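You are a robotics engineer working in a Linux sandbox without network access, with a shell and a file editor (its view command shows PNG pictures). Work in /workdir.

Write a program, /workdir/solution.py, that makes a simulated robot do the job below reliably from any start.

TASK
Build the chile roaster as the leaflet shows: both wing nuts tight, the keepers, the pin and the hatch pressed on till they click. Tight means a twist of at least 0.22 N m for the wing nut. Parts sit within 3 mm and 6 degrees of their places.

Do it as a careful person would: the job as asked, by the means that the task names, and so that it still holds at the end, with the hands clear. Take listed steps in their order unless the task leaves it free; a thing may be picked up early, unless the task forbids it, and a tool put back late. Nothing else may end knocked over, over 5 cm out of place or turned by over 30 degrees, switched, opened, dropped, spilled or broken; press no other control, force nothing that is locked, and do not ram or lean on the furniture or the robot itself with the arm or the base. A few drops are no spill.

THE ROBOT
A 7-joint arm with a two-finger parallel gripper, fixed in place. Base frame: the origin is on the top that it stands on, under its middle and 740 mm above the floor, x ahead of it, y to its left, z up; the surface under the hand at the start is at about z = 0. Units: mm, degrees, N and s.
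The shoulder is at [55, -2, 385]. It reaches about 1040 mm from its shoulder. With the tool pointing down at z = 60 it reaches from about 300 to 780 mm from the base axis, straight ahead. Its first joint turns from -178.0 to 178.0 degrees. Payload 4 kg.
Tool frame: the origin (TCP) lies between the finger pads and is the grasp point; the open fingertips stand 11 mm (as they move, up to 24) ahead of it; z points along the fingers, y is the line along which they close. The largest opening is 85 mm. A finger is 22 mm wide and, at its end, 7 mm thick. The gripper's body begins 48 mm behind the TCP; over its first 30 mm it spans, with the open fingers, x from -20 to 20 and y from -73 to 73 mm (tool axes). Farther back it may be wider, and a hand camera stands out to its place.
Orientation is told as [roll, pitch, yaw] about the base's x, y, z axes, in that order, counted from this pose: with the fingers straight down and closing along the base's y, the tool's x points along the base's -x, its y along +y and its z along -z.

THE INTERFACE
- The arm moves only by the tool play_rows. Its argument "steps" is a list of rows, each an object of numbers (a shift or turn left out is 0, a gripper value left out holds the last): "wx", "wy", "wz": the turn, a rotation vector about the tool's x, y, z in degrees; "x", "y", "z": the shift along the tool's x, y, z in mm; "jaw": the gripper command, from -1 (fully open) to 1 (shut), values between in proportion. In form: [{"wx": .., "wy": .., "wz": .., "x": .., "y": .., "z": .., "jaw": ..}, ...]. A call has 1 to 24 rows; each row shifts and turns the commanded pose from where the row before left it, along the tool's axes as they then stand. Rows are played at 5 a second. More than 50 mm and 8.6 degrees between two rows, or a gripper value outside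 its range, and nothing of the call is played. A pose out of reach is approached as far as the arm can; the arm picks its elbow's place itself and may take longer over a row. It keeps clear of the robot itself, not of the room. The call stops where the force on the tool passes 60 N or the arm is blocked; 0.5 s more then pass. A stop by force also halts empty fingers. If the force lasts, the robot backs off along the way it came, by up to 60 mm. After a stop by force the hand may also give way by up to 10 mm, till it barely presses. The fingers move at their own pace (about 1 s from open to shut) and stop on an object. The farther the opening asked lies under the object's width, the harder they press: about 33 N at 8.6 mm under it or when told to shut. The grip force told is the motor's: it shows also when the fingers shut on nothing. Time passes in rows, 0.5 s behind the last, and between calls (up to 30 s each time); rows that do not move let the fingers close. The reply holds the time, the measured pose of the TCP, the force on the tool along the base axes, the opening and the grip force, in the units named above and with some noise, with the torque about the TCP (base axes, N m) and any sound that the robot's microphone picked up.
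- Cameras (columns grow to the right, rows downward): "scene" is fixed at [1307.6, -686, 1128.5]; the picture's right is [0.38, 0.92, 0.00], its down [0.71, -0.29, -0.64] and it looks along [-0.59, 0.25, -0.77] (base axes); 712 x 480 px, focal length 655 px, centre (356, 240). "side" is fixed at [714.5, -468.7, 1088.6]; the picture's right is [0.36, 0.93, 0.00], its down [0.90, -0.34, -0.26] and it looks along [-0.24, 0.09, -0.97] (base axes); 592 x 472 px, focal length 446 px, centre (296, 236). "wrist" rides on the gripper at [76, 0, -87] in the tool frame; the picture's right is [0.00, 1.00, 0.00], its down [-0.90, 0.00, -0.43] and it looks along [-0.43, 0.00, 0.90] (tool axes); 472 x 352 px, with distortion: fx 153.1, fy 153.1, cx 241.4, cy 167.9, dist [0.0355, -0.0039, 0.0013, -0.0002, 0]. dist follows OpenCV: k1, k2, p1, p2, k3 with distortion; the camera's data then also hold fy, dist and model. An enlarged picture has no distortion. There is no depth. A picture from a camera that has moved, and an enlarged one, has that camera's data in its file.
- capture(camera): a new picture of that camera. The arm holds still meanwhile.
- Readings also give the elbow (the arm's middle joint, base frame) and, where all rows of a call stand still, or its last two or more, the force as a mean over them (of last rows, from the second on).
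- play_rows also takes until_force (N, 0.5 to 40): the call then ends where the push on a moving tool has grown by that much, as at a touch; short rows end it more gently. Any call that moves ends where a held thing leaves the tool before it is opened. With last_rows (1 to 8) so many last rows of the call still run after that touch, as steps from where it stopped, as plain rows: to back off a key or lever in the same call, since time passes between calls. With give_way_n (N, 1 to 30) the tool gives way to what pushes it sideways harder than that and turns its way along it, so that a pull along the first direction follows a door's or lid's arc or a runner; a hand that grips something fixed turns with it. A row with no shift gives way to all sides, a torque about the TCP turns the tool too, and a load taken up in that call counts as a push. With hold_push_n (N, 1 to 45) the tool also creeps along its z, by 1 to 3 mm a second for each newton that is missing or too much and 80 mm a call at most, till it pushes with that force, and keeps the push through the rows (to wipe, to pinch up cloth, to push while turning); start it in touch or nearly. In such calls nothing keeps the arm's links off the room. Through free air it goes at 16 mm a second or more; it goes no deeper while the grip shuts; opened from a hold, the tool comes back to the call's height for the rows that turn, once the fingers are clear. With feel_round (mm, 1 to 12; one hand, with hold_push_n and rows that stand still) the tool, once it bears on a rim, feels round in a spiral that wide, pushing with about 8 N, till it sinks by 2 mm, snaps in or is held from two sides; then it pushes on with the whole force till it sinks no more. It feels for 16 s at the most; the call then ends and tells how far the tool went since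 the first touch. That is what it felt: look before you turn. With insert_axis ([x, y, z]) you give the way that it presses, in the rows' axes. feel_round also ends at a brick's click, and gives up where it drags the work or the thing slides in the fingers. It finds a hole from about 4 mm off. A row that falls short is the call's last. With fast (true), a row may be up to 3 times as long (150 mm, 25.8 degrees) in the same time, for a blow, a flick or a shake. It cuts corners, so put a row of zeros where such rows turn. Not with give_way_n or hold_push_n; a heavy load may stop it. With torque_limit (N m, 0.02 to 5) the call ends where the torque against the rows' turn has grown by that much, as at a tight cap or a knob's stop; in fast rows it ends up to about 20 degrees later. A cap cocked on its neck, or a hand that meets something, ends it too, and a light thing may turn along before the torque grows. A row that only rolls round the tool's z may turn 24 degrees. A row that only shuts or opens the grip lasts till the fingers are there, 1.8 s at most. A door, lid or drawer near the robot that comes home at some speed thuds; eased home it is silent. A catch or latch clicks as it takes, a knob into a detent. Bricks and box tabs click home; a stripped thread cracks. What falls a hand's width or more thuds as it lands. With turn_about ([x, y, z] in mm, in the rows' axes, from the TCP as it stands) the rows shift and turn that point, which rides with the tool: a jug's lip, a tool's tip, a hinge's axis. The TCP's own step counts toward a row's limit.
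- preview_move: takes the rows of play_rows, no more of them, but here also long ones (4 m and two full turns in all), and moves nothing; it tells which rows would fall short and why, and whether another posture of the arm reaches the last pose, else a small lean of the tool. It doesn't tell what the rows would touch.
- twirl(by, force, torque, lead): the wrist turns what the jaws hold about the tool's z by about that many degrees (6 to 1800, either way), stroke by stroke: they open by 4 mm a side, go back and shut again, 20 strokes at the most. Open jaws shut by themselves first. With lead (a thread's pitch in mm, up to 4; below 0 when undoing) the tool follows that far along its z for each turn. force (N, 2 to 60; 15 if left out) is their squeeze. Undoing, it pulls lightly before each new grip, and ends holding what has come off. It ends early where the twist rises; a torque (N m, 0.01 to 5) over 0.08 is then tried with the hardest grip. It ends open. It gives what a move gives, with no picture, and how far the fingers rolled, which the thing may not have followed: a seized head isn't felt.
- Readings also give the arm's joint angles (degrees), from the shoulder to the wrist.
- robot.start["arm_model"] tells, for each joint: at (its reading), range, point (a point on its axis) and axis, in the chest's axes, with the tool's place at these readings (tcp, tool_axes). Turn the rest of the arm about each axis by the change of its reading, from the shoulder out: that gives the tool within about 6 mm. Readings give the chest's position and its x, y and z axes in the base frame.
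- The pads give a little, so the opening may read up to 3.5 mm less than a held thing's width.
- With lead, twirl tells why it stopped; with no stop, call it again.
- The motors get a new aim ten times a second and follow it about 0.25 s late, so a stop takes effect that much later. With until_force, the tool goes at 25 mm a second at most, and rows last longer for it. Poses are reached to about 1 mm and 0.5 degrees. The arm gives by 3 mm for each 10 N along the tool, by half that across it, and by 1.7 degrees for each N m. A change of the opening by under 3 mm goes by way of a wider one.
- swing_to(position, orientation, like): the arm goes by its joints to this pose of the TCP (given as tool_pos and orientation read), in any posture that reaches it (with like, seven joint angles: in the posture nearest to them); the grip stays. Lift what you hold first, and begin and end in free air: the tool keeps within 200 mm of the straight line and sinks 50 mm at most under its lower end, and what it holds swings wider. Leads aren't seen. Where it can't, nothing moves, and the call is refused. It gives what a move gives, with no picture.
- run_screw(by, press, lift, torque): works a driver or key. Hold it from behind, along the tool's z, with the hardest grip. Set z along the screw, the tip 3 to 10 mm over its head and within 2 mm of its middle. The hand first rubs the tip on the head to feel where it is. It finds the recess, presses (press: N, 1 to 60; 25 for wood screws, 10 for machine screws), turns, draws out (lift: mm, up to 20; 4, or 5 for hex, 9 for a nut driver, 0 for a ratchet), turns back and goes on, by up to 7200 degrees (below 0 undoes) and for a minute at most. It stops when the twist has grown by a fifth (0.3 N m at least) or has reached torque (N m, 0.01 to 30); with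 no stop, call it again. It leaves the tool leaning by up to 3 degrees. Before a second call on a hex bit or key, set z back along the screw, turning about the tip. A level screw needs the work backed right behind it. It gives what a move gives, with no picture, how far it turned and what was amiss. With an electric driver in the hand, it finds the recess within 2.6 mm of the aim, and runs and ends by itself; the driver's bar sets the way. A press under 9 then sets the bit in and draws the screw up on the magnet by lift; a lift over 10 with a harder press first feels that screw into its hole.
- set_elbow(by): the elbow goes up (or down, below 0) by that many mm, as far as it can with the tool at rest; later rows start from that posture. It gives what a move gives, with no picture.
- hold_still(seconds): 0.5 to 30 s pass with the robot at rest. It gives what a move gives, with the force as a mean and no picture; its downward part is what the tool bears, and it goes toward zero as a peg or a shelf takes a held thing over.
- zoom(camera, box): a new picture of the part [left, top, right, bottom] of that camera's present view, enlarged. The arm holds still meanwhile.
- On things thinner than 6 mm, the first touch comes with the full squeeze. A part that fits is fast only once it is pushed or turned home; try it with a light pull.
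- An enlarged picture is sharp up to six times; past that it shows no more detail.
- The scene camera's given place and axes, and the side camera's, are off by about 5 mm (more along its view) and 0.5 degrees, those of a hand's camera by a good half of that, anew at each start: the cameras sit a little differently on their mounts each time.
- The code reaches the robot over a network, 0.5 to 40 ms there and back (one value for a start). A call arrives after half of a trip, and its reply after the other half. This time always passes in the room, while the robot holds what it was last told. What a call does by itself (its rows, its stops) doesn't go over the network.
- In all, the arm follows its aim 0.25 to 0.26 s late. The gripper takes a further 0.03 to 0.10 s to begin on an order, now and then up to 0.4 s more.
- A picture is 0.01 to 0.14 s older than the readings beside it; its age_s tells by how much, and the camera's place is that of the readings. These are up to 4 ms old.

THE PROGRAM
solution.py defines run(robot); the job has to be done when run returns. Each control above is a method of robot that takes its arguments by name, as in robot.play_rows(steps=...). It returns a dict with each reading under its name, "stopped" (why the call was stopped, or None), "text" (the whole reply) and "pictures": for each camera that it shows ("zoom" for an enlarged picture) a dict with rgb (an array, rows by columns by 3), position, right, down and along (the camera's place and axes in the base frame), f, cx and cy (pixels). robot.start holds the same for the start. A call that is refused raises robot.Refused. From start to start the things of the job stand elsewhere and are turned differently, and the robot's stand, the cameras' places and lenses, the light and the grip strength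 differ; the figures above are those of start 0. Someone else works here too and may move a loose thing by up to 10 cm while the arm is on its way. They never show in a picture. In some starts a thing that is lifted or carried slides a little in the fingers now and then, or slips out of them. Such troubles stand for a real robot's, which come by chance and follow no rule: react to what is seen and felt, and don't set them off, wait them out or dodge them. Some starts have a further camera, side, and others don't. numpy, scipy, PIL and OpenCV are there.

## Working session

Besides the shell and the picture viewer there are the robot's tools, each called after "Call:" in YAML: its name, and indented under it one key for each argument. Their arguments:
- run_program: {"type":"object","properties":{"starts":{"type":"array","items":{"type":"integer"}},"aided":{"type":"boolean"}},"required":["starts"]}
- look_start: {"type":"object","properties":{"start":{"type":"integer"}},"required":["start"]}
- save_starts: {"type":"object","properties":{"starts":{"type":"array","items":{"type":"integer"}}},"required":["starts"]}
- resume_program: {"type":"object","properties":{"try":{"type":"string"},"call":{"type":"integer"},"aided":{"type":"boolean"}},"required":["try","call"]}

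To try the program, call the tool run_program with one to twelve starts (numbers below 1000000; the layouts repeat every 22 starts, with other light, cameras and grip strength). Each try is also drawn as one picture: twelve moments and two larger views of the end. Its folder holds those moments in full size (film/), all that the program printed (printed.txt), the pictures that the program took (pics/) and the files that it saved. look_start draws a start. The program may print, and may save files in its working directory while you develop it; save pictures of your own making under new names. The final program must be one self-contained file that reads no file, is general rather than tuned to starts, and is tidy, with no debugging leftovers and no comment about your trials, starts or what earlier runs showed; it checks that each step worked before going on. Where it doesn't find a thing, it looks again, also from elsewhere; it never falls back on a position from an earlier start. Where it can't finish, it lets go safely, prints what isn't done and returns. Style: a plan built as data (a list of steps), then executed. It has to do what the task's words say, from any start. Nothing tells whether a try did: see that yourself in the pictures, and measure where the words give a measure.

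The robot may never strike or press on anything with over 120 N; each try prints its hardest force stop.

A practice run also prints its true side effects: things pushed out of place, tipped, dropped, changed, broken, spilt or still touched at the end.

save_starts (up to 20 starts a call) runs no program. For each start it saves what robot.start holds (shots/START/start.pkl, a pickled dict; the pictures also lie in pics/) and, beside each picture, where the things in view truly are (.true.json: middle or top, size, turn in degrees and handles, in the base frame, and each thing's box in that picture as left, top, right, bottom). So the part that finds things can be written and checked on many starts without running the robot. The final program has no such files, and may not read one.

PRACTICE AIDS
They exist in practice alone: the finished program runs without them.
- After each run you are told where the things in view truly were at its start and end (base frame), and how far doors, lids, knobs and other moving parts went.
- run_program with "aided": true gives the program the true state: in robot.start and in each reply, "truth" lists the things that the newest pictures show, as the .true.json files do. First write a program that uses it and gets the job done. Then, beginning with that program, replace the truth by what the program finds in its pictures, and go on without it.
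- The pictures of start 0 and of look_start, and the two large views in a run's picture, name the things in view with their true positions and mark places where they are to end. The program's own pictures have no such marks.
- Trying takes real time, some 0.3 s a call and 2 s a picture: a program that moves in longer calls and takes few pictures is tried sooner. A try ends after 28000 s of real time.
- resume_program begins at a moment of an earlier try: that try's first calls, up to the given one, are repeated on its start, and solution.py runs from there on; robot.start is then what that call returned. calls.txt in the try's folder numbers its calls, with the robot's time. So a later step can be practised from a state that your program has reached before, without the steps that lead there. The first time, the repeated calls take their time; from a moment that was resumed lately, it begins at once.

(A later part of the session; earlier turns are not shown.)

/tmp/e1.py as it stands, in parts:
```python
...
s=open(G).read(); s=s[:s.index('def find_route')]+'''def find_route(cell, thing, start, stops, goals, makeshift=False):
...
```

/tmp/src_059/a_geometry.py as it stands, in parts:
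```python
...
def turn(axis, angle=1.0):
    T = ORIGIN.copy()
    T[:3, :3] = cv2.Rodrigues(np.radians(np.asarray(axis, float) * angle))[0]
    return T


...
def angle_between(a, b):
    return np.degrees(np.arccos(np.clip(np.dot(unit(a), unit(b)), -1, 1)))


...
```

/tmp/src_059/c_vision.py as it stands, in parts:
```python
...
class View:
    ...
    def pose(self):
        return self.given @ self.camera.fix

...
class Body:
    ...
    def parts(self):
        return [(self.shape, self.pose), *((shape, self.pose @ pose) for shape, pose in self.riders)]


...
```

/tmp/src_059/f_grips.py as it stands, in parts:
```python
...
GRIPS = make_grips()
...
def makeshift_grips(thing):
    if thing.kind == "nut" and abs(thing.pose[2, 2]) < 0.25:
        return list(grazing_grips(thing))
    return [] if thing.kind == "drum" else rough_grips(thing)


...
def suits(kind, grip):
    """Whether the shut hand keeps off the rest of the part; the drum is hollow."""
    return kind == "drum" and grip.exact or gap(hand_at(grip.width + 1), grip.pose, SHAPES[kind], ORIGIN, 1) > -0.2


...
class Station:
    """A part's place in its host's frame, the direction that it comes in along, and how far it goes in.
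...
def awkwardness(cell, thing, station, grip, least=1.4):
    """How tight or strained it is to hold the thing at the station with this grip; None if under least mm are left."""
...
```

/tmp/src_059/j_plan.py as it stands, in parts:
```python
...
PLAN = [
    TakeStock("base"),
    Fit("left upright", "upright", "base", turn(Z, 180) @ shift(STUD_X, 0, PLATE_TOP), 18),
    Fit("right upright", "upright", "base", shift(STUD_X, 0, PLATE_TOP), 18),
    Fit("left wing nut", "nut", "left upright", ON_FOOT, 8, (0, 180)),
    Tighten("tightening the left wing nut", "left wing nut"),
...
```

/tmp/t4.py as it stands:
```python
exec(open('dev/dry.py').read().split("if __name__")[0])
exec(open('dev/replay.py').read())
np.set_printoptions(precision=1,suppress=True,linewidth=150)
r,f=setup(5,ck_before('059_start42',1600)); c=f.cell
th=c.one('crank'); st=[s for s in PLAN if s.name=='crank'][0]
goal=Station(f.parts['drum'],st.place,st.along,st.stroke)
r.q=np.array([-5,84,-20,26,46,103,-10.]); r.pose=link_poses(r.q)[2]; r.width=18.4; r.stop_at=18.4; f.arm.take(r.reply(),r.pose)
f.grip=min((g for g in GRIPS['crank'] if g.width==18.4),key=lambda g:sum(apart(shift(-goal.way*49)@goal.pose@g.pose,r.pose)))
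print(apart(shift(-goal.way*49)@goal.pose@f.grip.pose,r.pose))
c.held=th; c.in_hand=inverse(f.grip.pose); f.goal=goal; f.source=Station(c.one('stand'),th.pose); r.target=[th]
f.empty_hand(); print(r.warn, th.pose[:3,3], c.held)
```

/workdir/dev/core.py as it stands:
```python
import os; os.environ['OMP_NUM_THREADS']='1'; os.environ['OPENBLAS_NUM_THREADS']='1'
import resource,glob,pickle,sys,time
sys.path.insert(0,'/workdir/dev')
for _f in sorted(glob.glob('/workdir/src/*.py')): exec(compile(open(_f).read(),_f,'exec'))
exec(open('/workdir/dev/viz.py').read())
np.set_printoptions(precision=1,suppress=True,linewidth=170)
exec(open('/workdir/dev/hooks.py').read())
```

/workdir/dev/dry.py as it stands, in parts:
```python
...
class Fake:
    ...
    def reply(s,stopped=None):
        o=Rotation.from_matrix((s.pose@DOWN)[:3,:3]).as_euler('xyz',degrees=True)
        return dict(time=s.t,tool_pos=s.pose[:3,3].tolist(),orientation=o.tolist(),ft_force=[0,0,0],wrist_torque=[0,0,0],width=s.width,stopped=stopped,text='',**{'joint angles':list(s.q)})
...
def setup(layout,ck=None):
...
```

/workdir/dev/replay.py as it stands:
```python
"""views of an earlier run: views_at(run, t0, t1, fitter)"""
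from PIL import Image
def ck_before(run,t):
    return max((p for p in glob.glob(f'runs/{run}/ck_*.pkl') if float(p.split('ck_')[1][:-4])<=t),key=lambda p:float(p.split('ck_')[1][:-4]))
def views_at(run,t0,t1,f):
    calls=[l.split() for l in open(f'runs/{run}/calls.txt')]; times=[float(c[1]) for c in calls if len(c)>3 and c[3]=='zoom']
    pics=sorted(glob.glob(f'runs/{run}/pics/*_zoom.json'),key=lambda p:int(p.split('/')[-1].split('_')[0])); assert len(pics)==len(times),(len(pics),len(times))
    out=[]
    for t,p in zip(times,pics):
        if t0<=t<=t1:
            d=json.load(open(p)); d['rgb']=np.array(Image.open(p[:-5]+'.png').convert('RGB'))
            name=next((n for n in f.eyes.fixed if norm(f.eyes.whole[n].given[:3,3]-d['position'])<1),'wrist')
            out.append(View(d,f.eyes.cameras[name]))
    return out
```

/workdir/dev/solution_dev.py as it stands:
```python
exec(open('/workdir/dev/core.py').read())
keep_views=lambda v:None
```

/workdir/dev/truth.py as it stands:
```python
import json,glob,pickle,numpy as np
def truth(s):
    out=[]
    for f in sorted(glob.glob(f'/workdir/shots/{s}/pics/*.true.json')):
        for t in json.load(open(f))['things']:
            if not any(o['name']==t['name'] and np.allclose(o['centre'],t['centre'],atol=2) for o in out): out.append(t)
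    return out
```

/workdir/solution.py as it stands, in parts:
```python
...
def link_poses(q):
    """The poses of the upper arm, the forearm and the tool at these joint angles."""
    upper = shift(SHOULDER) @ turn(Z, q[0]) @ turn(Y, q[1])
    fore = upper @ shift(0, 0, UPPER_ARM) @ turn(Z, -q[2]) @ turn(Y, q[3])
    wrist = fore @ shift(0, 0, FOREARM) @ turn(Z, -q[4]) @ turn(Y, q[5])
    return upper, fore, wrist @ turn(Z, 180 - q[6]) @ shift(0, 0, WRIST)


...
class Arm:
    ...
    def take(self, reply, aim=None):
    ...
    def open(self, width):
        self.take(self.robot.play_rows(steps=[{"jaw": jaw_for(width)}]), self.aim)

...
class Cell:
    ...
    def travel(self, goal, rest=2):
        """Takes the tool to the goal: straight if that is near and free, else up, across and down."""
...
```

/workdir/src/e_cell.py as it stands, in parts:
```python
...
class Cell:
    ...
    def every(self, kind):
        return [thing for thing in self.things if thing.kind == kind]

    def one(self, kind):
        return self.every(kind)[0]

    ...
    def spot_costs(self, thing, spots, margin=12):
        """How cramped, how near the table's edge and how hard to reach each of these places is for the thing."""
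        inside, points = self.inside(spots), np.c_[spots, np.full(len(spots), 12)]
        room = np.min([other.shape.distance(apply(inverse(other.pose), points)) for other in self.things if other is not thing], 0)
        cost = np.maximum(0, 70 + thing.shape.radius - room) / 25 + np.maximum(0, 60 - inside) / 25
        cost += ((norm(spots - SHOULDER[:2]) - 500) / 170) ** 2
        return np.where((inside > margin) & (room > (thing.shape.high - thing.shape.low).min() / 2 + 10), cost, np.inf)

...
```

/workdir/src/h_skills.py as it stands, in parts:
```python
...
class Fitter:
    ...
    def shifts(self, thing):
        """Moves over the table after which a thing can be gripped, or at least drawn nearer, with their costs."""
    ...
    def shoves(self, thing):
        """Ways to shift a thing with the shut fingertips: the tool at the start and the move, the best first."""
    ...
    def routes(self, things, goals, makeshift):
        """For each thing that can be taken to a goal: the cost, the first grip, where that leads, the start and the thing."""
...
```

```bash
cd /workdir && cat >> /tmp/t4.py <<'E'
r.q=np.array([-5,84,-20,26,46,103,-10.]); r.pose=link_poses(r.q)[2]; r.width=18.4; r.stop_at=18.4; f.arm.take(r.reply(),r.pose)
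c.held=th; t0=time.time()
c.travel(link_poses(np.array([0,58,0,102,-52,-34,29.]))[2]); print(r.q,r.warn,r.arm,time.time()-t0)
E
python /tmp/t4.py | cut -c1-140 | tail -14; python dev/build.py /tmp/b.py && python -c "import ast;ast.parse(open('/tmp/b.py').read())"; cat dev/build.py; cp dev/solution_dev.py solution.py
```

```text
(np.float64(59.73095374534772), np.float64(1.5652012534003654))
set() [ 678.6 -161.4    2.1] None
17   way 55 1 1 [-5 84 -20 26 46 103 -10] [0 58 -0 102 -52 -34 29]
18   way 95 2 2 [-5 80 -20 27 46 105 -9] [0 53 -0 103 -57 -32 35]
19   way 135 2 2 [-5 77 -20 27 46 108 -7] [0 48 -0 103 -65 -29 44]
20   way 175 2 2 [-5 75 -20 25 46 112 -5] [0 43 -0 103 -74 -27 54]
21   way 215 2 2 [-6 68 -21 35 45 111 -8] [0 39 -0 101 -85 -26 66]
22   way 255 2 2 [-6 66 -20 31 46 115 -4] [0 35 -0 100 -97 -26 80]
24   way 295 2 2 [-9 56 -22 45 43 113 -8] [0 31 -0 97 -109 -28 93]
24   detour
32 JUMP [0 30.96 -0 96.99 -108.59 -27.71 93.11] [-0 34.02 0 99.24 81.55 26.45 -98.28] line move
32 JUMP [2.83 34.08 4.24 99.24 -100.46 -24.36 82.55] [-0 37.43 0 100.99 91.98 26.16 -109.91] line move
32 JUMP [5.29 37.65 7.98 100.99 -90.36 -21.84 69.97] [-0 41.13 0 102.24 101.85 26.76 -120.93] line move
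[ -0.  58.  -0. 102. -52. -34.  29.] set() {} 0.3860797882080078
2655 lines; longest 140
"""concatenates src/*.py into a self-contained file without the dev hooks"""
import ast,glob,sys,re
HEAD='''"""Builds the chile roaster as its leaflet shows.

Every part is found by fitting its shape to the edges in enlarged pictures, and again in the fingers before it goes in.
The steps are listed in PLAN at the end. Each checks its result by sight, force or sound; after a setback the table is
surveyed anew and the step is tried again.
"""

'''
text=''.join(open(f).read() for f in sorted(glob.glob('/workdir/src/*.py')))
HOOKS={'note','trace','note_trace','keep_views','save','DBG.append'}
def hook(n):
    if isinstance(n,ast.Expr):
        v=n.value.body if isinstance(n.value,ast.IfExp) else n.value
        return isinstance(v,ast.Call) and ast.unparse(v.func) in HOOKS
    return isinstance(n,ast.For) and all(map(hook,n.body))
drop=set()
for n in ast.walk(ast.parse(text)):
    if hook(n): drop|=set(range(n.lineno,n.end_lineno+1))
    if isinstance(n,ast.If) and n.orelse and all(map(hook,n.orelse)): drop.add(n.orelse[0].lineno-1)
text=''.join(l for i,l in enumerate(text.splitlines(True),1) if i not in drop).replace('begin(robot)','Fitter(robot)')
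text=HEAD+text
compile(text,'solution.py','exec')
assert not re.search(r'\b(note|trace|DBG|keep_views|save|pickle|open)\(',text.replace('.open(','').replace('def open(',''))
open(sys.argv[1] if len(sys.argv)>1 else '/workdir/solution.py','w').write(text)
print(len(text.splitlines()),'lines; longest',max(map(len,text.splitlines())))
```

Call:
run_program:
  starts: [108,87,244,246,252,258,239,259,242,255]

```text
start 108: the program ran to its end; ended at 1956 s after 1303 calls; force stops 0; side effects: none; picture: runs/061_start108/film.png
truly, at the start (base frame, mm): roaster base middle [432.0, -246.0, 19.0], turned -177.0 degrees; roaster upright middle [677.0, -339.0, 56.0], turned -70.0 degrees; roaster upright middle [273.0, -388.0, 56.0], turned 3.0 degrees; flame spreader middle [149.0, -222.0, 8.0], turned -1.0 degrees; mesh drum middle [768.0, -157.0, 46.0], turned 13.0 degrees; crank middle [910.0, -371.0, 35.0], turned 60.0 degrees; wing nut middle [626.0, -429.0, 11.0], turned 76.0 degrees; axle keeper middle [459.0, -376.0, 9.0], turned 95.0 degrees; wing nut middle [351.0, -107.0, 11.0], turned 142.0 degrees; axle keeper middle [110.0, -301.0, 9.0], turned 155.0 degrees; drum hatch middle [186.0, -22.0, 15.0], turned -113.0 degrees; linch pin middle [925.0, -219.0, 7.0], turned 128.0 degrees
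truly, at the end (base frame, mm): roaster base middle [430.0, -246.0, 19.0], turned -170.0 degrees; roaster upright middle [314.0, -266.0, 70.0], turned -170.0 degrees; roaster upright middle [546.0, -226.0, 70.0], turned 10.0 degrees; flame spreader middle [430.0, -246.0, 22.0], turned -170.0 degrees; mesh drum middle [446.0, -243.0, 110.0], turned 10.0 degrees; crank middle [562.0, -222.0, 84.0], turned 9.0 degrees; wing nut middle [306.0, -268.0, 30.0], turned -20.0 degrees; axle keeper middle [338.0, -262.0, 129.0], turned 10.0 degrees; wing nut middle [554.0, -225.0, 30.0], turned 156.0 degrees; axle keeper middle [521.0, -230.0, 129.0], turned 9.0 degrees; drum hatch middle [429.0, -248.0, 166.0], turned 10.0 degrees; linch pin middle [556.0, -224.0, 119.0], turned -79.0 degrees; chile roaster leaflet middle [509.0, 73.0, 133.0], turned 4.0 degrees; crank holder middle [805.0, -340.0, 46.0], turned 0.0 degrees
left wing nut: the fingers missed the nut
The left wing nut took a twist of 0.34 N m.
The right wing nut took a twist of 0.39 N m.
crank: the crank isn't where it was
linch pin: no grip leads the pin to its place
linch pin: no grip leads the pin to its place
The roaster is built.

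start 87: the program ran to its end; ended at 1568 s after 1108 calls; force stops 0; side effects: none; picture: runs/061_start87/film.png
truly, at the start (base frame, mm): roaster base middle [534.0, -82.0, 19.0], turned 136.0 degrees; roaster upright middle [481.0, 181.0, 56.0], turned 23.0 degrees; roaster upright middle [640.0, -433.0, 56.0], turned -46.0 degrees; flame spreader middle [775.0, -278.0, 8.0], turned -161.0 degrees; mesh drum middle [210.0, 90.0, 46.0], turned 137.0 degrees; crank middle [274.0, 343.0, 35.0], turned 75.0 degrees; wing nut middle [728.0, -29.0, 11.0], turned -92.0 degrees; axle keeper middle [377.0, 189.0, 9.0], turned 47.0 degrees; wing nut middle [325.0, -19.0, 11.0], turned 170.0 degrees; axle keeper middle [743.0, -168.0, 9.0], turned 59.0 degrees; drum hatch middle [459.0, -208.0, 15.0], turned -11.0 degrees; linch pin middle [328.0, 177.0, 19.0], turned -117.0 degrees; chile roaster leaflet middle [312.0, -314.0, 133.0], turned 133.0 degrees
truly, at the end (base frame, mm): roaster base middle [536.0, -61.0, 19.0], turned 140.0 degrees; roaster upright middle [445.0, 14.0, 70.0], turned 140.0 degrees; roaster upright middle [626.0, -136.0, 70.0], turned -40.0 degrees; flame spreader middle [536.0, -61.0, 22.0], turned 140.0 degrees; mesh drum middle [522.0, -50.0, 110.0], turned 141.0 degrees; crank middle [431.0, 25.0, 84.0], turned 141.0 degrees; wing nut middle [632.0, -142.0, 30.0], turned 107.0 degrees; axle keeper middle [464.0, -2.0, 129.0], turned 139.0 degrees; wing nut middle [439.0, 20.0, 30.0], turned 108.0 degrees; axle keeper middle [607.0, -120.0, 129.0], turned 140.0 degrees; drum hatch middle [536.0, -61.0, 166.0], turned -39.0 degrees; linch pin middle [436.0, 21.0, 119.0], turned -174.0 degrees; chile roaster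 leaflet middle [312.0, -314.0, 133.0], turned 133.0 degrees; crank holder middle [264.0, 261.0, 46.0], turned 122.0 degrees
The left wing nut took a twist of 0.38 N m.
The right wing nut took a twist of 0.40 N m.
left keeper: a swing was stopped (the held thing left the tool; the commanded pose is now the measured one)
right keeper: the keeper lies on another face
The roaster is built.

start 244: the program ran to its end; ended at 1637 s after 1113 calls; force stops 0; side effects: none; picture: runs/061_start244/film.png
truly, at the start (base frame, mm): roaster base middle [393.0, 393.0, 19.0], turned -179.0 degrees; roaster upright middle [161.0, 454.0, 56.0], turned -46.0 degrees; roaster upright middle [658.0, 414.0, 56.0], turned 90.0 degrees; flame spreader middle [697.0, 323.0, 8.0], turned -167.0 degrees; mesh drum middle [81.0, 272.0, 46.0], turned 176.0 degrees; crank middle [-30.0, 518.0, 35.0], turned -61.0 degrees; wing nut middle [503.0, 289.0, 11.0], turned -13.0 degrees; axle keeper middle [296.0, 270.0, 9.0], turned -177.0 degrees; wing nut middle [332.0, 251.0, 11.0], turned 91.0 degrees; axle keeper middle [356.0, 522.0, 9.0], turned -145.0 degrees; drum hatch middle [713.0, 173.0, 15.0], turned 22.0 degrees; linch pin middle [261.0, 473.0, 19.0], turned 37.0 degrees; chile roaster leaflet middle [402.0, 25.0, 133.0], turned 174.0 degrees
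truly, at the end (base frame, mm): roaster base middle [371.0, 411.0, 19.0], turned -178.0 degrees; roaster upright middle [488.0, 416.0, 70.0], turned 2.0 degrees; roaster upright middle [253.0, 405.0, 70.0], turned -178.0 degrees; flame spreader middle [370.0, 411.0, 22.0], turned 2.0 degrees; mesh drum middle [354.0, 410.0, 110.0], turned -177.0 degrees; crank middle [237.0, 404.0, 84.0], turned -178.0 degrees; wing nut middle [497.0, 416.0, 30.0], turned -29.0 degrees; axle keeper middle [463.0, 415.0, 129.0], turned -177.0 degrees; wing nut middle [245.0, 405.0, 30.0], turned 158.0 degrees; axle keeper middle [278.0, 406.0, 129.0], turned 3.0 degrees; drum hatch middle [371.0, 411.0, 166.0], turned -177.0 degrees; linch pin middle [243.0, 404.0, 119.0], turned -27.0 degrees; crank holder middle [45.0, 440.0, 46.0], turned 180.0 degrees; chile roaster leaflet middle [402.0, 25.0, 133.0], turned 174.0 degrees
The left wing nut took a twist of 0.39 N m.
The right wing nut took a twist of 0.40 N m.
linch pin: no grip leads the pin to its place
linch pin: no grip leads the pin to its place
linch pin: no grip leads the pin to its place
linch pin: no grip leads the pin to its place
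linch pin: no grip leads the pin to its place
linch pin: no grip leads the pin to its place
The roaster is built.

start 246: the program ran to its end; ended at 1916 s after 1296 calls; force stops 0; side effects: none; picture: runs/061_start246/film.png
truly, at the start (base frame, mm): roaster base middle [494.0, 308.0, 19.0], turned -178.0 degrees; roaster upright middle [232.0, 431.0, 56.0], turned -90.0 degrees; roaster upright middle [635.0, 147.0, 56.0], turned -146.0 degrees; flame spreader middle [880.0, 211.0, 8.0], turned -166.0 degrees; mesh drum middle [298.0, 148.0, 46.0], turned 175.0 degrees; crank middle [165.0, 373.0, 16.0], turned -8.0 degrees; wing nut middle [354.0, 440.0, 11.0], turned 70.0 degrees; axle keeper middle [91.0, 323.0, 9.0], turned -156.0 degrees; wing nut middle [546.0, 109.0, 11.0], turned -152.0 degrees; axle keeper middle [760.0, 220.0, 9.0], turned 37.0 degrees; drum hatch middle [777.0, 359.0, 15.0], turned 57.0 degrees; linch pin middle [109.0, 438.0, 19.0], turned -7.0 degrees; crank holder middle [186.0, 331.0, 46.0], turned 155.0 degrees; chile roaster leaflet middle [399.0, -51.0, 133.0], turned 178.0 degrees
truly, at the end (base frame, mm): roaster base middle [489.0, 337.0, 19.0], turned -173.0 degrees; roaster upright middle [606.0, 351.0, 70.0], turned 7.0 degrees; roaster upright middle [373.0, 322.0, 70.0], turned -173.0 degrees; flame spreader middle [489.0, 336.0, 22.0], turned 7.0 degrees; mesh drum middle [471.0, 334.0, 110.0], turned -173.0 degrees; crank middle [355.0, 318.0, 84.0], turned -171.0 degrees; wing nut middle [614.0, 352.0, 30.0], turned -21.0 degrees; axle keeper middle [581.0, 348.0, 129.0], turned 7.0 degrees; wing nut middle [364.0, 321.0, 30.0], turned 145.0 degrees; axle keeper middle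 [397.0, 325.0, 129.0], turned 8.0 degrees; drum hatch middle [488.0, 339.0, 166.0], turned 7.0 degrees; linch pin middle [361.0, 321.0, 119.0], turned -24.0 degrees; crank holder middle [186.0, 331.0, 46.0], turned 155.0 degrees
The left wing nut took a twist of 0.33 N m.
The right wing nut took a twist of 0.33 N m.
drum: the drum isn't where it was
right keeper: a move was stopped (stopped in row 3: the held thing left the tool; the commanded pose is now the measured one)
The roaster is built.

start 252: the program ran to its end; ended at 1355 s after 947 calls; force stops 0; side effects: none; picture: runs/061_start252/film.png
truly, at the start (base frame, mm): roaster base middle [405.0, 349.0, 19.0], turned -177.0 degrees; roaster upright middle [157.0, 501.0, 56.0], turned -57.0 degrees; roaster upright middle [706.0, 450.0, 56.0], turned 114.0 degrees; flame spreader middle [703.0, 336.0, 8.0], turned -171.0 degrees; mesh drum middle [67.0, 279.0, 46.0], turned 176.0 degrees; crank middle [-72.0, 394.0, 35.0], turned -110.0 degrees; wing nut middle [193.0, 420.0, 11.0], turned -160.0 degrees; axle keeper middle [293.0, 470.0, 9.0], turned -66.0 degrees; wing nut middle [384.0, 235.0, 11.0], turned -140.0 degrees; axle keeper middle [436.0, 187.0, 9.0], turned 73.0 degrees; drum hatch middle [718.0, 214.0, 15.0], turned 146.0 degrees; linch pin middle [101.0, 417.0, 19.0], turned 175.0 degrees; chile roaster leaflet middle [361.0, 53.0, 133.0], turned 179.0 degrees
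truly, at the end (base frame, mm): roaster base middle [397.0, 337.0, 19.0], turned -178.0 degrees; roaster upright middle [514.0, 341.0, 70.0], turned 2.0 degrees; roaster upright middle [279.0, 333.0, 70.0], turned -178.0 degrees; flame spreader middle [397.0, 337.0, 22.0], turned -178.0 degrees; mesh drum middle [379.0, 336.0, 110.0], turned -178.0 degrees; crank middle [260.0, 330.0, 84.0], turned -177.0 degrees; wing nut middle [271.0, 332.0, 30.0], turned 150.0 degrees; axle keeper middle [489.0, 340.0, 129.0], turned -178.0 degrees; wing nut middle [523.0, 341.0, 30.0], turned 152.0 degrees; axle keeper middle [304.0, 333.0, 129.0], turned -178.0 degrees; drum hatch middle [396.0, 337.0, 166.0], turned -177.0 degrees; linch pin middle [268.0, 332.0, 119.0], turned -40.0 degrees; chile roaster leaflet middle [361.0, 53.0, 133.0], turned 179.0 degrees; crank holder middle [45.0, 440.0, 46.0], turned 180.0 degrees
The left wing nut took a twist of 0.35 N m.
The right wing nut took a twist of 0.40 N m.
drum: the drum isn't where it was
The roaster is built.

start 258: the simulator could not run this start; take another

start 239: the program ran to its end; ended at 1588 s after 1026 calls; force stops 0; side effects: none; picture: runs/061_start239/film.png
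truly, at the start (base frame, mm): roaster base middle [449.0, 335.0, 19.0], turned -178.0 degrees; roaster upright middle [194.0, 341.0, 56.0], turned 174.0 degrees; roaster upright middle [667.0, 355.0, 56.0], turned 9.0 degrees; flame spreader middle [758.0, 318.0, 8.0], turned -98.0 degrees; mesh drum middle [219.0, 208.0, 46.0], turned -150.0 degrees; crank middle [97.0, 309.0, 35.0], turned -179.0 degrees; wing nut middle [479.0, 215.0, 11.0], turned 57.0 degrees; axle keeper middle [28.0, 484.0, 9.0], turned -48.0 degrees; wing nut middle [379.0, 189.0, 11.0], turned 25.0 degrees; axle keeper middle [550.0, 448.0, 9.0], turned 125.0 degrees; drum hatch middle [610.0, 175.0, 15.0], turned -152.0 degrees; linch pin middle [245.0, 471.0, 7.0], turned -72.0 degrees; crank holder middle [58.0, 375.0, 46.0], turned 152.0 degrees
truly, at the end (base frame, mm): roaster base middle [447.0, 335.0, 19.0], turned -172.0 degrees; roaster upright middle [564.0, 352.0, 70.0], turned 8.0 degrees; roaster upright middle [330.0, 318.0, 70.0], turned -172.0 degrees; flame spreader middle [446.0, 335.0, 22.0], turned 8.0 degrees; mesh drum middle [430.0, 332.0, 110.0], turned -172.0 degrees; crank middle [313.0, 315.0, 84.0], turned -171.0 degrees; wing nut middle [322.0, 318.0, 30.0], turned -17.0 degrees; axle keeper middle [539.0, 348.0, 129.0], turned -172.0 degrees; wing nut middle [571.0, 352.0, 30.0], turned -18.0 degrees; axle keeper middle [355.0, 322.0, 129.0], turned -172.0 degrees; drum hatch middle [448.0, 336.0, 166.0], turned -171.0 degrees; linch pin middle [320.0, 316.0, 119.0], turned -128.0 degrees; chile roaster leaflet middle [423.0, -4.0, 133.0], turned 180.0 degrees
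The left wing nut took a twist of 0.33 N m.
The right wing nut took a twist of 0.32 N m.
The roaster is built.

start 259: the program ran to its end; ended at 1472 s after 986 calls; force stops 0; side effects: none; picture: runs/061_start259/film.png
truly, at the start (base frame, mm): roaster base middle [499.0, 314.0, 19.0], turned -179.0 degrees; roaster upright middle [306.0, 503.0, 56.0], turned -83.0 degrees; roaster upright middle [579.0, 466.0, 56.0], turned 10.0 degrees; flame spreader middle [807.0, 430.0, 8.0], turned 38.0 degrees; mesh drum middle [123.0, 267.0, 46.0], turned 176.0 degrees; crank middle [-4.0, 458.0, 10.0], turned -111.0 degrees; wing nut middle [195.0, 570.0, 11.0], turned -6.0 degrees; axle keeper middle [98.0, 555.0, 9.0], turned 154.0 degrees; wing nut middle [501.0, 547.0, 11.0], turned -71.0 degrees; axle keeper middle [454.0, 524.0, 9.0], turned 157.0 degrees; drum hatch middle [764.0, 236.0, 15.0], turned -92.0 degrees; linch pin middle [124.0, 359.0, 19.0], turned -139.0 degrees; crank holder middle [104.0, 470.0, 46.0], turned -179.0 degrees
truly, at the end (base frame, mm): roaster base middle [491.0, 314.0, 19.0], turned -170.0 degrees; roaster upright middle [607.0, 334.0, 70.0], turned 10.0 degrees; roaster upright middle [375.0, 294.0, 70.0], turned -171.0 degrees; flame spreader middle [491.0, 314.0, 22.0], turned 10.0 degrees; mesh drum middle [474.0, 311.0, 110.0], turned -170.0 degrees; crank middle [359.0, 289.0, 84.0], turned -169.0 degrees; wing nut middle [615.0, 335.0, 30.0], turned 162.0 degrees; axle keeper middle [399.0, 298.0, 129.0], turned 9.0 degrees; wing nut middle [366.0, 293.0, 30.0], turned -20.0 degrees; axle keeper middle [582.0, 330.0, 129.0], turned -170.0 degrees; drum hatch middle [491.0, 317.0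, 165.0], turned 10.0 degrees; linch pin middle [364.0, 292.0, 119.0], turned 145.0 degrees; chile roaster leaflet middle [391.0, 43.0, 133.0], turned 172.0 degrees; crank holder middle [104.0, 470.0, 46.0], turned -179.0 degrees
The left wing nut took a twist of 0.33 N m.
The right wing nut took a twist of 0.35 N m.
The roaster is built.

start 242: the program ran to its end; ended at 1403 s after 1015 calls; force stops 0; side effects: none; picture: runs/061_start242/film.png
truly, at the start (base frame, mm): roaster base middle [460.0, -285.0, 19.0], turned 0.0 degrees; roaster upright middle [697.0, -395.0, 56.0], turned 167.0 degrees; roaster upright middle [304.0, -410.0, 56.0], turned 93.0 degrees; flame spreader middle [198.0, -271.0, 8.0], turned 1.0 degrees; mesh drum middle [770.0, -159.0, 46.0], turned 13.0 degrees; crank middle [593.0, -447.0, 35.0], turned -37.0 degrees; wing nut middle [445.0, -89.0, 11.0], turned 143.0 degrees; axle keeper middle [897.0, -348.0, 9.0], turned -70.0 degrees; wing nut middle [219.0, -348.0, 11.0], turned -169.0 degrees; axle keeper middle [120.0, -374.0, 9.0], turned -82.0 degrees; drum hatch middle [284.0, -131.0, 15.0], turned -4.0 degrees; linch pin middle [721.0, -237.0, 19.0], turned -150.0 degrees
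truly, at the end (base frame, mm): roaster base middle [444.0, -294.0, 19.0], turned -2.0 degrees; roaster upright middle [562.0, -298.0, 70.0], turned -2.0 degrees; roaster upright middle [326.0, -290.0, 70.0], turned 178.0 degrees; flame spreader middle [444.0, -294.0, 22.0], turned -2.0 degrees; mesh drum middle [461.0, -295.0, 110.0], turned -2.0 degrees; crank middle [593.0, -447.0, 35.0], turned -37.0 degrees; wing nut middle [570.0, -299.0, 30.0], turned 152.0 degrees; axle keeper middle [909.0, -369.0, 9.0], turned -29.0 degrees; wing nut middle [319.0, -290.0, 30.0], turned 150.0 degrees; axle keeper middle [351.0, -291.0, 129.0], turned -2.0 degrees; drum hatch middle [284.0, -131.0, 15.0], turned -4.0 degrees; linch pin middle [721.0, -237.0, 19.0], turned -150.0 degrees; crank holder middle [783.0, -343.0, 46.0], turned 2.0 degrees
The left wing nut took a twist of 0.34 N m.
The right wing nut took a twist of 0.31 N m.
right keeper: a swing was stopped (the held thing left the tool; the commanded pose is now the measured one)
right keeper: no grip leads the keeper to its place
right keeper: no grip leads the keeper to its place
right keeper: no grip leads the keeper to its place
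right keeper: no grip leads the keeper to its place
right keeper: no grip leads the keeper to its place
right keeper: no grip leads the keeper to its place
right keeper: no grip leads the keeper to its place
Not done: right keeper, crank, setting the crank true, linch pin, hatch, making sure of the clicks, turning the hatch uppermost, making sure of the clicks once more, leaving the holder where it stood

start 255: the simulator could not run this start; take another
```

```bash
cd /workdir; awk '/CHECKPOINT left keeper/{p=1} p' runs/061_start242/log.txt | grep -v " way \| build \|fit.* \(hatch\|crank\|pin\|drum\)" | cut -c1-160; ls runs/061_start242/ck_1*
```

```text
1129 CHECKPOINT left keeper 1129.1 cpu 54 rss 405
1129 route keeper 0.77 lean 0.02 0.05 43.8 22 True [-0 0 1] [-0 -0 1]
1139 fit134 keeper d [-0.04 -0.22 0.02] r [0.02 -0 0.18] sup 1 126 
1145 gripped 44.1 43.8 [0.62 0.39 0.41] [0.08 -0.23 0.26]
1147 hover (1 0.92 0.83)
1152 fit136 keeper d [0.16 -0.15 -0.38] r [-0.06 -0.67 0.15] sup 1 194 
1156 over (15.24 [0.13 0.32 -0])
1158 HEARD heard: snap
1158 pushed 4 (0.34 [-0.15 -0.14 0]) [1.7 0.3 -1.5] 44.1 the force on the tool changed by
1163 fit138 keeper d [0.41 -0.28 0.79] r [0.47 -0.67 -0.22] sup 0.98 231 
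1163 sits 0.91 0.82 (snap)
1163 CHECKPOINT right keeper 1162.9 cpu 55 rss 405
1163 route holder 2.31 lean 14.93 15 23.6 22 True [-0 -0 1] [0 0 1]
1177 fit139 holder d [0.51 1.09 -0.02] r [0.09 0.05 -0.29] sup 0.92 267 
1182 gripped 23.9 23.6 [0.1 -0.09 -0.43] [0.11 0.19 0.66]
1186 HEARD heard: thud
1186 SETBACK right keeper a swing was stopped (the held thing left the tool; the commanded pose is now the measured one)
1189 fit143 keeper d [-0 -0 -0] r [0 -0 0] sup 0.8 408 
1189 spot holder 0.73 [783.02 -342.63 45.98] [-0 0 1]
1189 CHECKPOINT right keeper 1189 cpu 62 rss 405
1208 shove [25.98 -15 0] [26.51 -15.43 1.63] 50 [0.6 -0.5 0.1] None
1209 SETBACK right keeper no grip leads the keeper to its place
1220 fit149 holder d [0 0 -0] r [0 -0 0] sup 0.87 945 
1220 spot keeper 0.71 [906.81 -359.46 5.64] [0.01 0.03 1]
1220 spot keeper 0.71 [906.81 -359.46 5.64] [0.01 0.03 1]
1224 closer keeper 0.77 [905.85 -359.37 8.47] [-0 0 1]
1224 CHECKPOINT right keeper 1224.4 cpu 71 rss 405
1241 shove [10.26 28.19 0] [10.96 28.45 1.36] 50 [0.6 -0.5 0.6] None
1242 SETBACK right keeper no grip leads the keeper to its place
1252 fit154 holder d [0 -0 -0] r [-0 -0 -0] sup 0.9 915 
1252 spot keeper 0.65 [914.48 -345.63 5.77] [-0.05 0 1]
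1252 spot keeper 0.65 [914.48 -345.63 5.77] [-0.05 0 1]
1256 closer keeper 0.78 [913.61 -345.5 8.45] [-0 0 1]
1256 CHECKPOINT right keeper 1255.9 cpu 78 rss 405
1269 shove [-25.98 -15 0] [-25.93 -15.45 1.86] 50 [1.3 -0.1 2.2] None
1271 SETBACK right keeper no grip leads the keeper to its place
1280 fit159 holder d [0 0 -0] r [0 -0 0] sup 0.86 971 
1280 spot keeper 0.57 [897.98 -356.09 7.58] [-1 -0 -0]
1280 spot keeper 0.57 [897.98 -356.09 7.58] [-1 -0 -0]
1285 closer keeper 0.79 [897.57 -356.3 8.47] [-0 0 1]
1285 CHECKPOINT right keeper 1284.7 cpu 84 rss 405
1302 shove [25.98 -15 0] [26.34 -14.9 0.87] 60 [-0.2 -0.4 0.3] None
1303 SETBACK right keeper no grip leads the keeper to its place
1314 fit164 holder d [0 0 -0] r [0 -0 0] sup 0.87 948 
1314 spot keeper 0.7 [913.42 -371.2 5.29] [0.01 0.03 1]
1314 spot keeper 0.7 [913.42 -371.2 5.29] [0.01 0.03 1]
1318 closer keeper 0.78 [912.36 -371.27 8.47] [-0 0 1]
1318 CHECKPOINT right keeper 1318.4 cpu 92 rss 405
1335 shove [10.26 28.19 0] [9.8 28.47 -0.44] 50 [-0.1 0.4 -0.1] None
1336 SETBACK right keeper no grip leads the keeper to its place
1346 fit169 holder d [-0 0 -0] r [0 0 0] sup 0.89 804 
1346 spot keeper 0.69 [923.17 -355.02 8.49] [-0 -0 1]
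1346 CHECKPOINT right keeper 1345.7 cpu 97 rss 405
1366 shove [-43.3 -25 0] [-43.4 -24.37 -0.33] 60 [0.8 0.8 -0.4] None
1367 SETBACK right keeper no grip leads the keeper to its place
1377 fit174 holder d [0 0 -0] r [0 -0 0] sup 0.86 1089 
1377 spot keeper 0.72 [898.52 -384.81 8.45] [0 -0 1]
1377 CHECKPOINT right keeper 1376.8 cpu 102 rss 405
1394 shove [19.28 22.98 0] [19.25 23.26 0.89] 40 [-0.2 -0.4 1.3] None
1395 SETBACK right keeper no grip leads the keeper to its place
runs/061_start242/ck_1059.7.pkl
runs/061_start242/ck_1094.9.pkl
runs/061_start242/ck_1129.1.pkl
runs/061_start242/ck_1162.9.pkl
runs/061_start242/ck_1189.0.pkl
runs/061_start242/ck_1224.4.pkl
runs/061_start242/ck_123.3.pkl
runs/061_start242/ck_1255.9.pkl
runs/061_start242/ck_1284.7.pkl
runs/061_start242/ck_1318.4.pkl
runs/061_start242/ck_1345.7.pkl
runs/061_start242/ck_1376.8.pkl
runs/061_start242/ck_183.7.pkl
```

```bash
cd /workdir && awk '/CHECKPOINT linch pin/{p=1} /CHECKPOINT hatch/{p=0} p' runs/061_start244/log.txt | grep -v " way \| build \|fit.* \(hatch\|crank\|holder\|drum\)" | cut -c1-160; grep -h "trimmed\|detour" runs/061_start*/log.txt | cut -c1-100; ls runs/061_start258 runs/061_start255; tail -n3 runs/061_start25[58]/log.txt
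```

```text
1237 CHECKPOINT linch pin 1237.1 cpu 50 rss 391
1238 lean 0.25
1238 SETBACK linch pin no grip leads the pin to its place
1261 spot pin 0.56 [261.09 484.49 18.61] [-0 0 -1]
1261 spot pin 0.56 [261.09 484.49 18.61] [-0 0 -1]
1267 closer pin 0.62 [261.22 484.16 18.61] [0 0 -1]
1267 CHECKPOINT linch pin 1267 cpu 72 rss 411
1270 lean -0.17
1270 SETBACK linch pin no grip leads the pin to its place
1301 spot pin 0.54 [269.37 477.3 9.38] [-0.95 0.3 -0.03]
1301 spot pin 0.54 [269.37 477.3 9.38] [-0.95 0.3 -0.03]
1307 closer pin 0.65 [261.43 484.22 18.6] [0 0 -1]
1307 CHECKPOINT linch pin 1306.7 cpu 109 rss 425
1309 lean -0.87
1309 SETBACK linch pin no grip leads the pin to its place
1342 spot pin 0.62 [271.08 476.45 6.82] [-1 0 -0]
1342 spot pin 0.62 [271.08 476.45 6.82] [-1 0 -0]
1347 closer pin 0.63 [261.39 484.25 18.6] [0 0 -1]
1347 CHECKPOINT linch pin 1346.7 cpu 146 rss 425
1349 lean -0.98
1349 SETBACK linch pin no grip leads the pin to its place
1382 spot pin 0.57 [270.92 475.46 6.89] [-1 0 -0]
1382 spot pin 0.57 [270.92 475.46 6.89] [-1 0 -0]
1387 closer pin 0.62 [261.41 484.25 18.6] [0 0 -1]
1387 CHECKPOINT linch pin 1386.8 cpu 185 rss 430
1389 lean -0.46
1389 SETBACK linch pin no grip leads the pin to its place
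1422 spot pin 0.6 [261.01 484.43 18.61] [0 0 -1]
1422 spot pin 0.6 [261.01 484.43 18.61] [0 0 -1]
1427 closer pin 0.64 [261.26 484.23 18.61] [0 0 -1]
1427 CHECKPOINT linch pin 1426.8 cpu 223 rss 430
1429 lean -0.38
1429 SETBACK linch pin no grip leads the pin to its place
1461 spot pin 0.56 [271.35 476.67 6.81] [-1 -0 -0]
1461 spot pin 0.56 [271.35 476.67 6.81] [-1 -0 -0]
1465 closer pin 0.67 [261.32 484.29 18.6] [0 0 -1]
1465 CHECKPOINT linch pin 1465.2 cpu 261 rss 431
1467 lean -0.43
1467 route pin 40.14 lean 0.03 0 14 22 False [0 0 -1] [0 0 -1]
1485 fit190 pin d [-0.6 -0.35 0] r [-0.01 -0.01 0.04] sup 1 106 
1490 gripped 13.7 14 [0.55 0.78 -0.51] [-0.1 0.14 0.43]
1503 pushed 2.5 (0.1 [0.2 -1.22 0]) [-0.2 -0.1 0.5] 13.7  the force on the tool changed b
1507 fit191 pin d [-0.61 0.45 -0] r [-0.02 -0 0.15] sup 0.99 107 
1507 route pin 24.53 lean 60 30 14 22 False [0 -0 -1] [0 1 0]
1512 fit192 pin d [0.36 0.46 0] r [0.02 -0.01 0.16] sup 0.98 113 
1517 gripped 13.4 14 [-0.41 -0.48 0.62] [0.11 0.11 -0.02]
1525 pushed 2.5 (6.92 [0.17 0.33 0]) [-0.9 0.8 -0.1] 13.4 None
1529 fit193 pin d [1.4 0.58 0.58] r [-0.26 -1.65 0.2] sup 0.94 327 
1529 route pin 6.47 lean 61.65 29.66 14 22 True [0 1 -0.03] [0.01 0.01 1]
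1534 fit194 pin d [-0.28 0.81 0.66] r [-0.32 0.68 -0] sup 0.87 315 
1539 gripped 13.7 14 [-0.2 -1.42 0.33] [-0.04 -0.06 0.18]
1540 hover (1 0.92 0.83)
1547   detour
1556 fit196 pin d [0.01 0.39 0.47] r [-0.34 1.3 -0.92] sup 0.94 122 
1559 over (17.53 [-0.23 0.01 0])
1561 pushed 4 (4.69 [-0.49 -0.24 -0]) [0.5 0.4 -1.8] 13.7 the force on the tool changed by
1563 HEARD heard: snap
1563 felt (0.55 [-0.36 0.11 0]) [-1.13 -1.51 3.72] stopped in row 5: it sank and bears again, or is held from two sides; the commanded pose is now the measured 
1570 fit200 pin d [0.05 0.54 -0.19] r [-0.15 -0.12 -0.1] sup 0.97 71 
1570 sits 0.22 0.19 (snap)
1547   detourls: cannot access 'runs/061_start258': No such file or directory
ls: cannot access 'runs/061_start255': No such file or directory
tail: cannot open 'runs/061_start25[58]/log.txt' for reading: No such file or directory
```

```bash
cd /workdir && cat > /tmp/t5.py <<'E'
exec(open('dev/dry.py').read().split("if __name__")[0])
exec(open('dev/replay.py').read())
np.set_printoptions(precision=1,suppress=True,linewidth=150)
for t in (1270,1470):
    r,f=setup(5,ck_before('061_start244',t)); c=f.cell; print(f.tag)
    if t<1300:
        for x in c.things: print(x.kind,x.middle)
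    th=c.one('pin'); st=[s for s in PLAN if s.name=='linch pin'][0]
    goals=[Station(f.parts['drum'],st.place@turn(Z,a),st.along,st.stroke) for a in st.twins]
    src=Station(c.one('stand'),th.pose,stroke=6)
    ok=[g for g in GRIPS['pin'] if angle_between((th.pose@g.pose)[:3,2],-Z)<66 and suits('pin',g) and awkwardness(c,th,src,g) is not None]
    print('start grips',len(ok),collections.Counter((round(angle_between((th.pose@g.pose)[:3,2],-Z)),g.exact) for g in ok))
    ok=[g for g in makeshift_grips(th) if suits('pin',g) and awkwardness(c,th,src,g) is not None]; print('rough',len(ok))
    ok=[g for g in GRIPS['pin'] if g.exact and angle_between((goals[0].pose@g.pose)[:3,2],-Z)<92 and suits('pin',g) and awkwardness(c,th,goals[0],g) is not None]
    print('goal grips',len(ok),collections.Counter(round(angle_between((goals[0].pose@g.pose)[:3,2],-Z)) for g in ok))
    for m in (False,True):
        t0=time.time(); print(m,[x[0] for x in f.routes([th],goals,m)],time.time()-t0,DBG[-1])
    print(len(list(f.shifts(th))), next(f.shoves(th),None))
E
python /tmp/t5.py; cat src/g_survey.py | sed -n 95,166p
```

```text
linch pin
stand [ 10.   41.1 450. ]
base [370.9 411.3  24.2]
leaflet [405.3  43.1 130.9]
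drum [353.7 410.9 110.1]
holder [ 45.3 441.3  46.1]
upright [489.  416.   69.7]
upright [253.1 406.4  70.3]
spreader [370.9 411.3  22. ]
hatch [712.  173.8  15. ]
crank [236.2 406.1  84.3]
keeper [464.1 414.9 128.3]
keeper [278.3 407.4 128.7]
nut [245.1 406.2  30.4]
nut [496.8 416.4  29.7]
pin [261.2 484.2  18.6]
start grips 0 Counter()
rough 98
goal grips 586 Counter({15: 186, 30: 165, 0: 109, 45: 92, 60: 34})
False [] 0.2340245246887207 1704
True [] 18.803723096847534 299999
9 None
linch pin
start grips 2 Counter({(0, True): 2})
rough 93
goal grips 587 Counter({15: 185, 30: 161, 0: 111, 45: 96, 60: 34})
False [np.float64(40.32697732322031)] 6.1628313064575195 68841
True [] 19.940473794937134 299999
8 None
        trace("calibrate", [body], views, [base.pose])
        if len(views) < 2 or body.support < SEEN:
            raise Setback("the hand's camera doesn't see the base")
        base.pose = body.pose

    def align(self, views, kinds, reach):
        """Corrects the fixed cameras by the things of these kinds."""
        things = [thing for kind in kinds for thing in self.cell.every(kind) if thing.lies_flat]
        bodies = [Body(thing.shape, thing.pose, (0.01,) * 6 if thing.host else (0.02, 0.02, 2, 4, 4, 0.05)) for thing in things]
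        fit(bodies, views, self.cell.scenery(*things), [self.eyes.cameras[name] for name in self.eyes.fixed], reach)
        trace("align", bodies, views, [thing.pose for thing in things])
        for thing, body in zip(things, bodies):
            thing.pose = body.pose

    def look_down_on(self, places, distance=420):
        """The hand's views of these places on the table."""
        patches = [Thing("spreader", placed(self.cell.one("base").pose, (*place[:2], 125))) for place in places]
        return [self.eyes.panorama("wrist") for patch in patches if self.eyes.go_and_see(patch, distance - 125, ALL_CLEAR + 30)]

    def tour(self, lookouts):
        places = apply(self.cell.one("base").pose, prism(lookouts, 2, [0]))
        return self.look_down_on(min(places, places[::-1], key=lambda order: norm(order[0] - self.arm.pose[:3, 3])))

    def search(self, views, kinds=STOCK, rounds=(False, True)):
        clues = [Clues(view, self.cell.scenery()) for view in views] if self.missing() else []
        for doubtful in rounds:
            for kind in self.missing():
                if kind in kinds:
                    self.add(kind, clues, doubtful)

    def search_on(self):
        """Looks again from other places for as long as something is missing."""
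        for lookouts in LOOKOUTS[::-1]:
            if self.missing():
                self.search(self.tour(lookouts) + [self.eyes.panorama(name) for name in self.eyes.fixed])

    def begin(self):
        cell = self.cell
        cell.things = cell.every("stand")
        views = self.first_look()
        self.calibrate()
        self.align(views, ["base"], 30)
        views += self.tour(LOOKOUTS[0])
        base, leaflet = cell.one("base"), cell.one("leaflet")
        score, pose = self.spot("leaflet", [Clues(view, cell.scenery(leaflet)) for view in views], cell.scenery(leaflet))
        leaflet.pose = pose if score > LIKELY else leaflet.pose
        if leaflet.pose[:3, 0] @ base.pose[:3, 0] < 0:
            base.pose = base.pose @ turn(Z, 180)
        large = ["base", "drum", "holder", "upright", "spreader", "hatch"]
        self.search(views, large, [False])
        self.align(views, large, 6)
        self.search(views)
        self.search_on()
        cell.note_table()
        keep_views(views)

    def recheck(self, place):
        """Checks the build and the loose things against new views round this place, and finds what has moved."""
        cell, eyes, base = self.cell, self.eyes, self.cell.one("base")
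        views = self.look_down_on([place], 330) + [eyes.panorama(name) for name in eyes.fixed]
        if not eyes.refit_build(views):
            loose = cell.scenery(*(thing for thing in cell.things if thing.host))
            score, pose = self.spot("base", [Clues(view, loose) for view in views], loose)
            if score > MAYBE:
                cell.move(base, pose if pose[:3, 0] @ base.pose[:3, 0] > 0 else pose @ turn(Z, 180))
                eyes.refit_build(views)
        for thing in [thing for thing in cell.things if thing.kind not in ("stand", "base", "leaflet") and thing.lies_flat]:
            body = eyes.refit(thing, views, (0.01,) * 6, reach=2)
            if body.samples > 40 and body.support < SEEN:
                cell.things.remove(thing)
        self.search(views)
        self.search_on()
```

```bash
cd /workdir && for f in $(grep -l "route holder" runs/*/log.txt); do echo $f; grep -A9 "route holder" $f | grep "route holder\|SETBACK\|pushed\|gripped\|thud" | cut -c1-120; done; cat runs/048_start198/printed.txt; cat > /tmp/t6.py <<'E'
exec(open('dev/dry.py').read().split("if __name__")[0])
exec(open('dev/replay.py').read())
np.set_printoptions(precision=1,suppress=True,linewidth=150)
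for run,t,k in (('061_start242',1190,'keeper'),('061_start242',1230,'keeper'),('061_start242',1260,'keeper'),('061_start242',1350,'keeper')):
    r,f=setup(5,ck_before(run,t)); c=f.cell
    th=[x for x in c.every(k) if not x.host][0]; print(th.middle,c.one('holder').middle)
    print([(round(cost,1),m[:2].round().tolist(),round((cost-c.spot_costs(th,(th.middle+m)[None,:2],-30)[0])/1.7)) for cost,m in sorted(f.shifts(th),key=lambda x:x[0])][:8])
    print(next(f.shoves(th))[1])
E
python /tmp/t6.py | sed 's/np.float64//g'; grep -h "shove\|spot pin\|closer pin" runs/061_start108/log.txt | cut -c1-130
```

```text
runs/042_start110/log.txt
1256 route holder 2.27 lean 15.03 15 23.6 22 True
1288 gripped 24.2 23.6 [1.1 0.06 -0.33] [0.06 0.17 -0.02]
1300 pushed 2.5 (0.11 [0.04 -0.27 0]) [-0.2 -0.6 1] 24.2  the force on the tool changed b
1304 SETBACK right keeper no grip leads the keeper to its place
1762 route holder 1.24 lean 14.93 15.03 23.6 10 True
1776 gripped 24.1 23.6 [-0.29 -0.94 0.14] [-0.08 -0.33 -0.11]
1788 pushed 2.5 (0.14 [0.54 -0.19 0]) [0.1 -0.1 -0.1] 24.1  the force on the tool changed b
runs/043_start132/log.txt
1314 route holder 2.65 lean 15.01 15 23.6 22 True
1352 gripped 24.2 23.6 [-0.09 -0.01 0.51] [-0.01 0.02 0.22]
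1371 pushed 2.5 (0.04 [0.2 0 0]) [-0.5 0.2 -0.1] 24.2  the force on the tool changed b
1730 route holder 1.04 lean 14.94 15.01 23.6 22 True
1743 gripped 24.1 23.6 [-0.03 0.7 0.31] [-0.49 0.03 0.18]
1766 pushed 2.5 (0.12 [-0.15 -0.11 0]) [-0.6 0.4 0.4] 24.1  the force on the tool changed b
runs/046_start154/log.txt
1220 route holder 2.37 lean 15.07 15 23.6 22 True [0 -0 1] [0 0 1]
1256 gripped 24.1 23.6 [-0.05 -0.54 -0.52] [0.01 0.09 -0.18]
1268 pushed 2.5 (-0.06 [0.39 -0.45 0]) [0.8 0.7 -0.9] 24.1  the force on the tool changed b
1272 SETBACK right keeper no grip leads the keeper to its place
1722 route holder 1.24 lean 14.95 15.07 23.6 10 True [-0 0 1] [0 -0 1]
1738 gripped 24.3 23.6 [0.02 -0.07 -0.53] [0.39 0.01 0.24]
1750 pushed 2.5 (0.1 [0.29 0.22 0]) [-0.7 -0.2 0.8] 24.3  the force on the tool changed b
runs/059_start220/log.txt
1185 route holder 2.33 lean 14.99 15 23.6 22 True [-0 -0 1] [0 0 1]
1204 gripped 23.9 23.6 [0.62 -0.63 -0.46] [0.08 -0.08 0.1]
1216 pushed 2.5 (-0.32 [0.18 0.36 0]) [-1 0.1 0.7] 23.9  the force on the tool changed b
1221 SETBACK right keeper no grip leads the keeper to its place
1534 route holder 1.24 lean 14.92 14.99 23.6 10 True [-0 0 1] [-0 -0 1]
1545 gripped 23.8 23.6 [-0.75 -0.06 1.08] [0.07 0.19 0.4]
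1557 pushed 2.5 (0.04 [0.11 0.21 0]) [0.1 -0.4 -0.3] 23.8  the force on the tool changed b
runs/061_start242/log.txt
1163 route holder 2.31 lean 14.93 15 23.6 22 True [-0 -0 1] [0 0 1]
1182 gripped 23.9 23.6 [0.1 -0.09 -0.43] [0.11 0.19 0.66]
1186 HEARD heard: thud
1186 SETBACK right keeper a swing was stopped (the held thing left the tool; the commanded pose is now the measured one)
right keeper: no grip leads the keeper to its place
right keeper: no grip leads the keeper to its place
right keeper: a swing was stopped (the held thing left the tool; the commanded pose is now the measured one)
linch pin: the pin isn't where it was
leaving the holder where it stood: a swing was stopped (the held thing left the tool; the commanded pose is now the measured one)
The roaster is built.
[ 896.9 -348.9    8.5] [ 783.  -342.6   46. ]
[((7.8), [-44.0, 122.0], 0), ((7.9), [-84.0, 100.0], 1), ((10.6), [-27.0, 75.0], 1), ((12.2), [-17.0, 47.0], 2), ((13.4), [-51.0, 61.0], 3), ((13.5), [-32.0, 38.0], 3), ((13.6), [-19.0, 23.0], 3), ((13.9), [-10.0, 28.0], 3)]
[ 26. -15.   0.]
[ 905.8 -359.4    8.5] [ 783.  -342.6   46. ]
[((8.6), [-84.0, 100.0], 1), ((10.2), [-44.0, 122.0], 1), ((10.5), [-27.0, 75.0], 1), ((11.7), [-26.0, 15.0], 2), ((11.9), [-19.0, 23.0], 2), ((12.0), [-30.0, 5.0], 2), ((12.2), [-10.0, 28.0], 2), ((12.4), [0.0, 30.0], 2)]
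[-26. -15.   0.]
[ 913.6 -345.5    8.4] [ 783.  -342.6   46. ]
[((6.6), [-84.0, 100.0], 0), ((8.3), [-44.0, 122.0], 0), ((10.4), [-27.0, 75.0], 1), ((11.5), [-26.0, 15.0], 2), ((11.5), [-51.0, 61.0], 2), ((11.7), [-30.0, 5.0], 2), ((11.7), [-19.0, 23.0], 2), ((11.9), [-10.0, 28.0], 2)]
[-26. -15.   0.]
[ 923.2 -355.     8.5] [ 783.  -342.6   46. ]
[((9.0), [-84.0, 100.0], 1), ((10.6), [-44.0, 122.0], 1), ((11.5), [-51.0, 61.0], 2), ((11.7), [-30.0, 5.0], 2), ((12.0), [-17.0, 47.0], 2), ((12.1), [-27.0, 75.0], 2), ((12.5), [-49.0, -9.0], 2), ((13.2), [-26.0, 15.0], 3)]
[-43.3 -25.    0. ]
31 spot pin 0.57 [924.62 -219.32 6.81] [-1 0 -0]
31 spot pin 0.57 [924.63 -219.33 6.81] [-1 0 -0]
52 closer pin 0.61 [924.41 -219.39 6.83] [-1 0 -0]
1748 shove [-128.03 22.57 0] [-129.48 21.78 -0.51] 40 [1 0.2 2.2] None
1759 spot pin 0.6 [807.22 -202.63 6.82] [-1 0 0]
1759 spot pin 0.6 [807.22 -202.63 6.82] [-1 0 0]
1764 closer pin 0.63 [807.1 -202.62 6.84] [-1 0 -0]
1786 shove [-112.58 65 0] [-114.56 64.39 -0.64] 20 [0.9 0.4 -0.1] None
1797 spot pin 0.56 [737.69 -195.94 6.82] [-1 -0 -0]
1797 spot pin 0.56 [737.69 -195.94 6.82] [-1 -0 -0]
1801 closer pin 0.6 [737.64 -196.35 6.85] [-1 0 -0]
```

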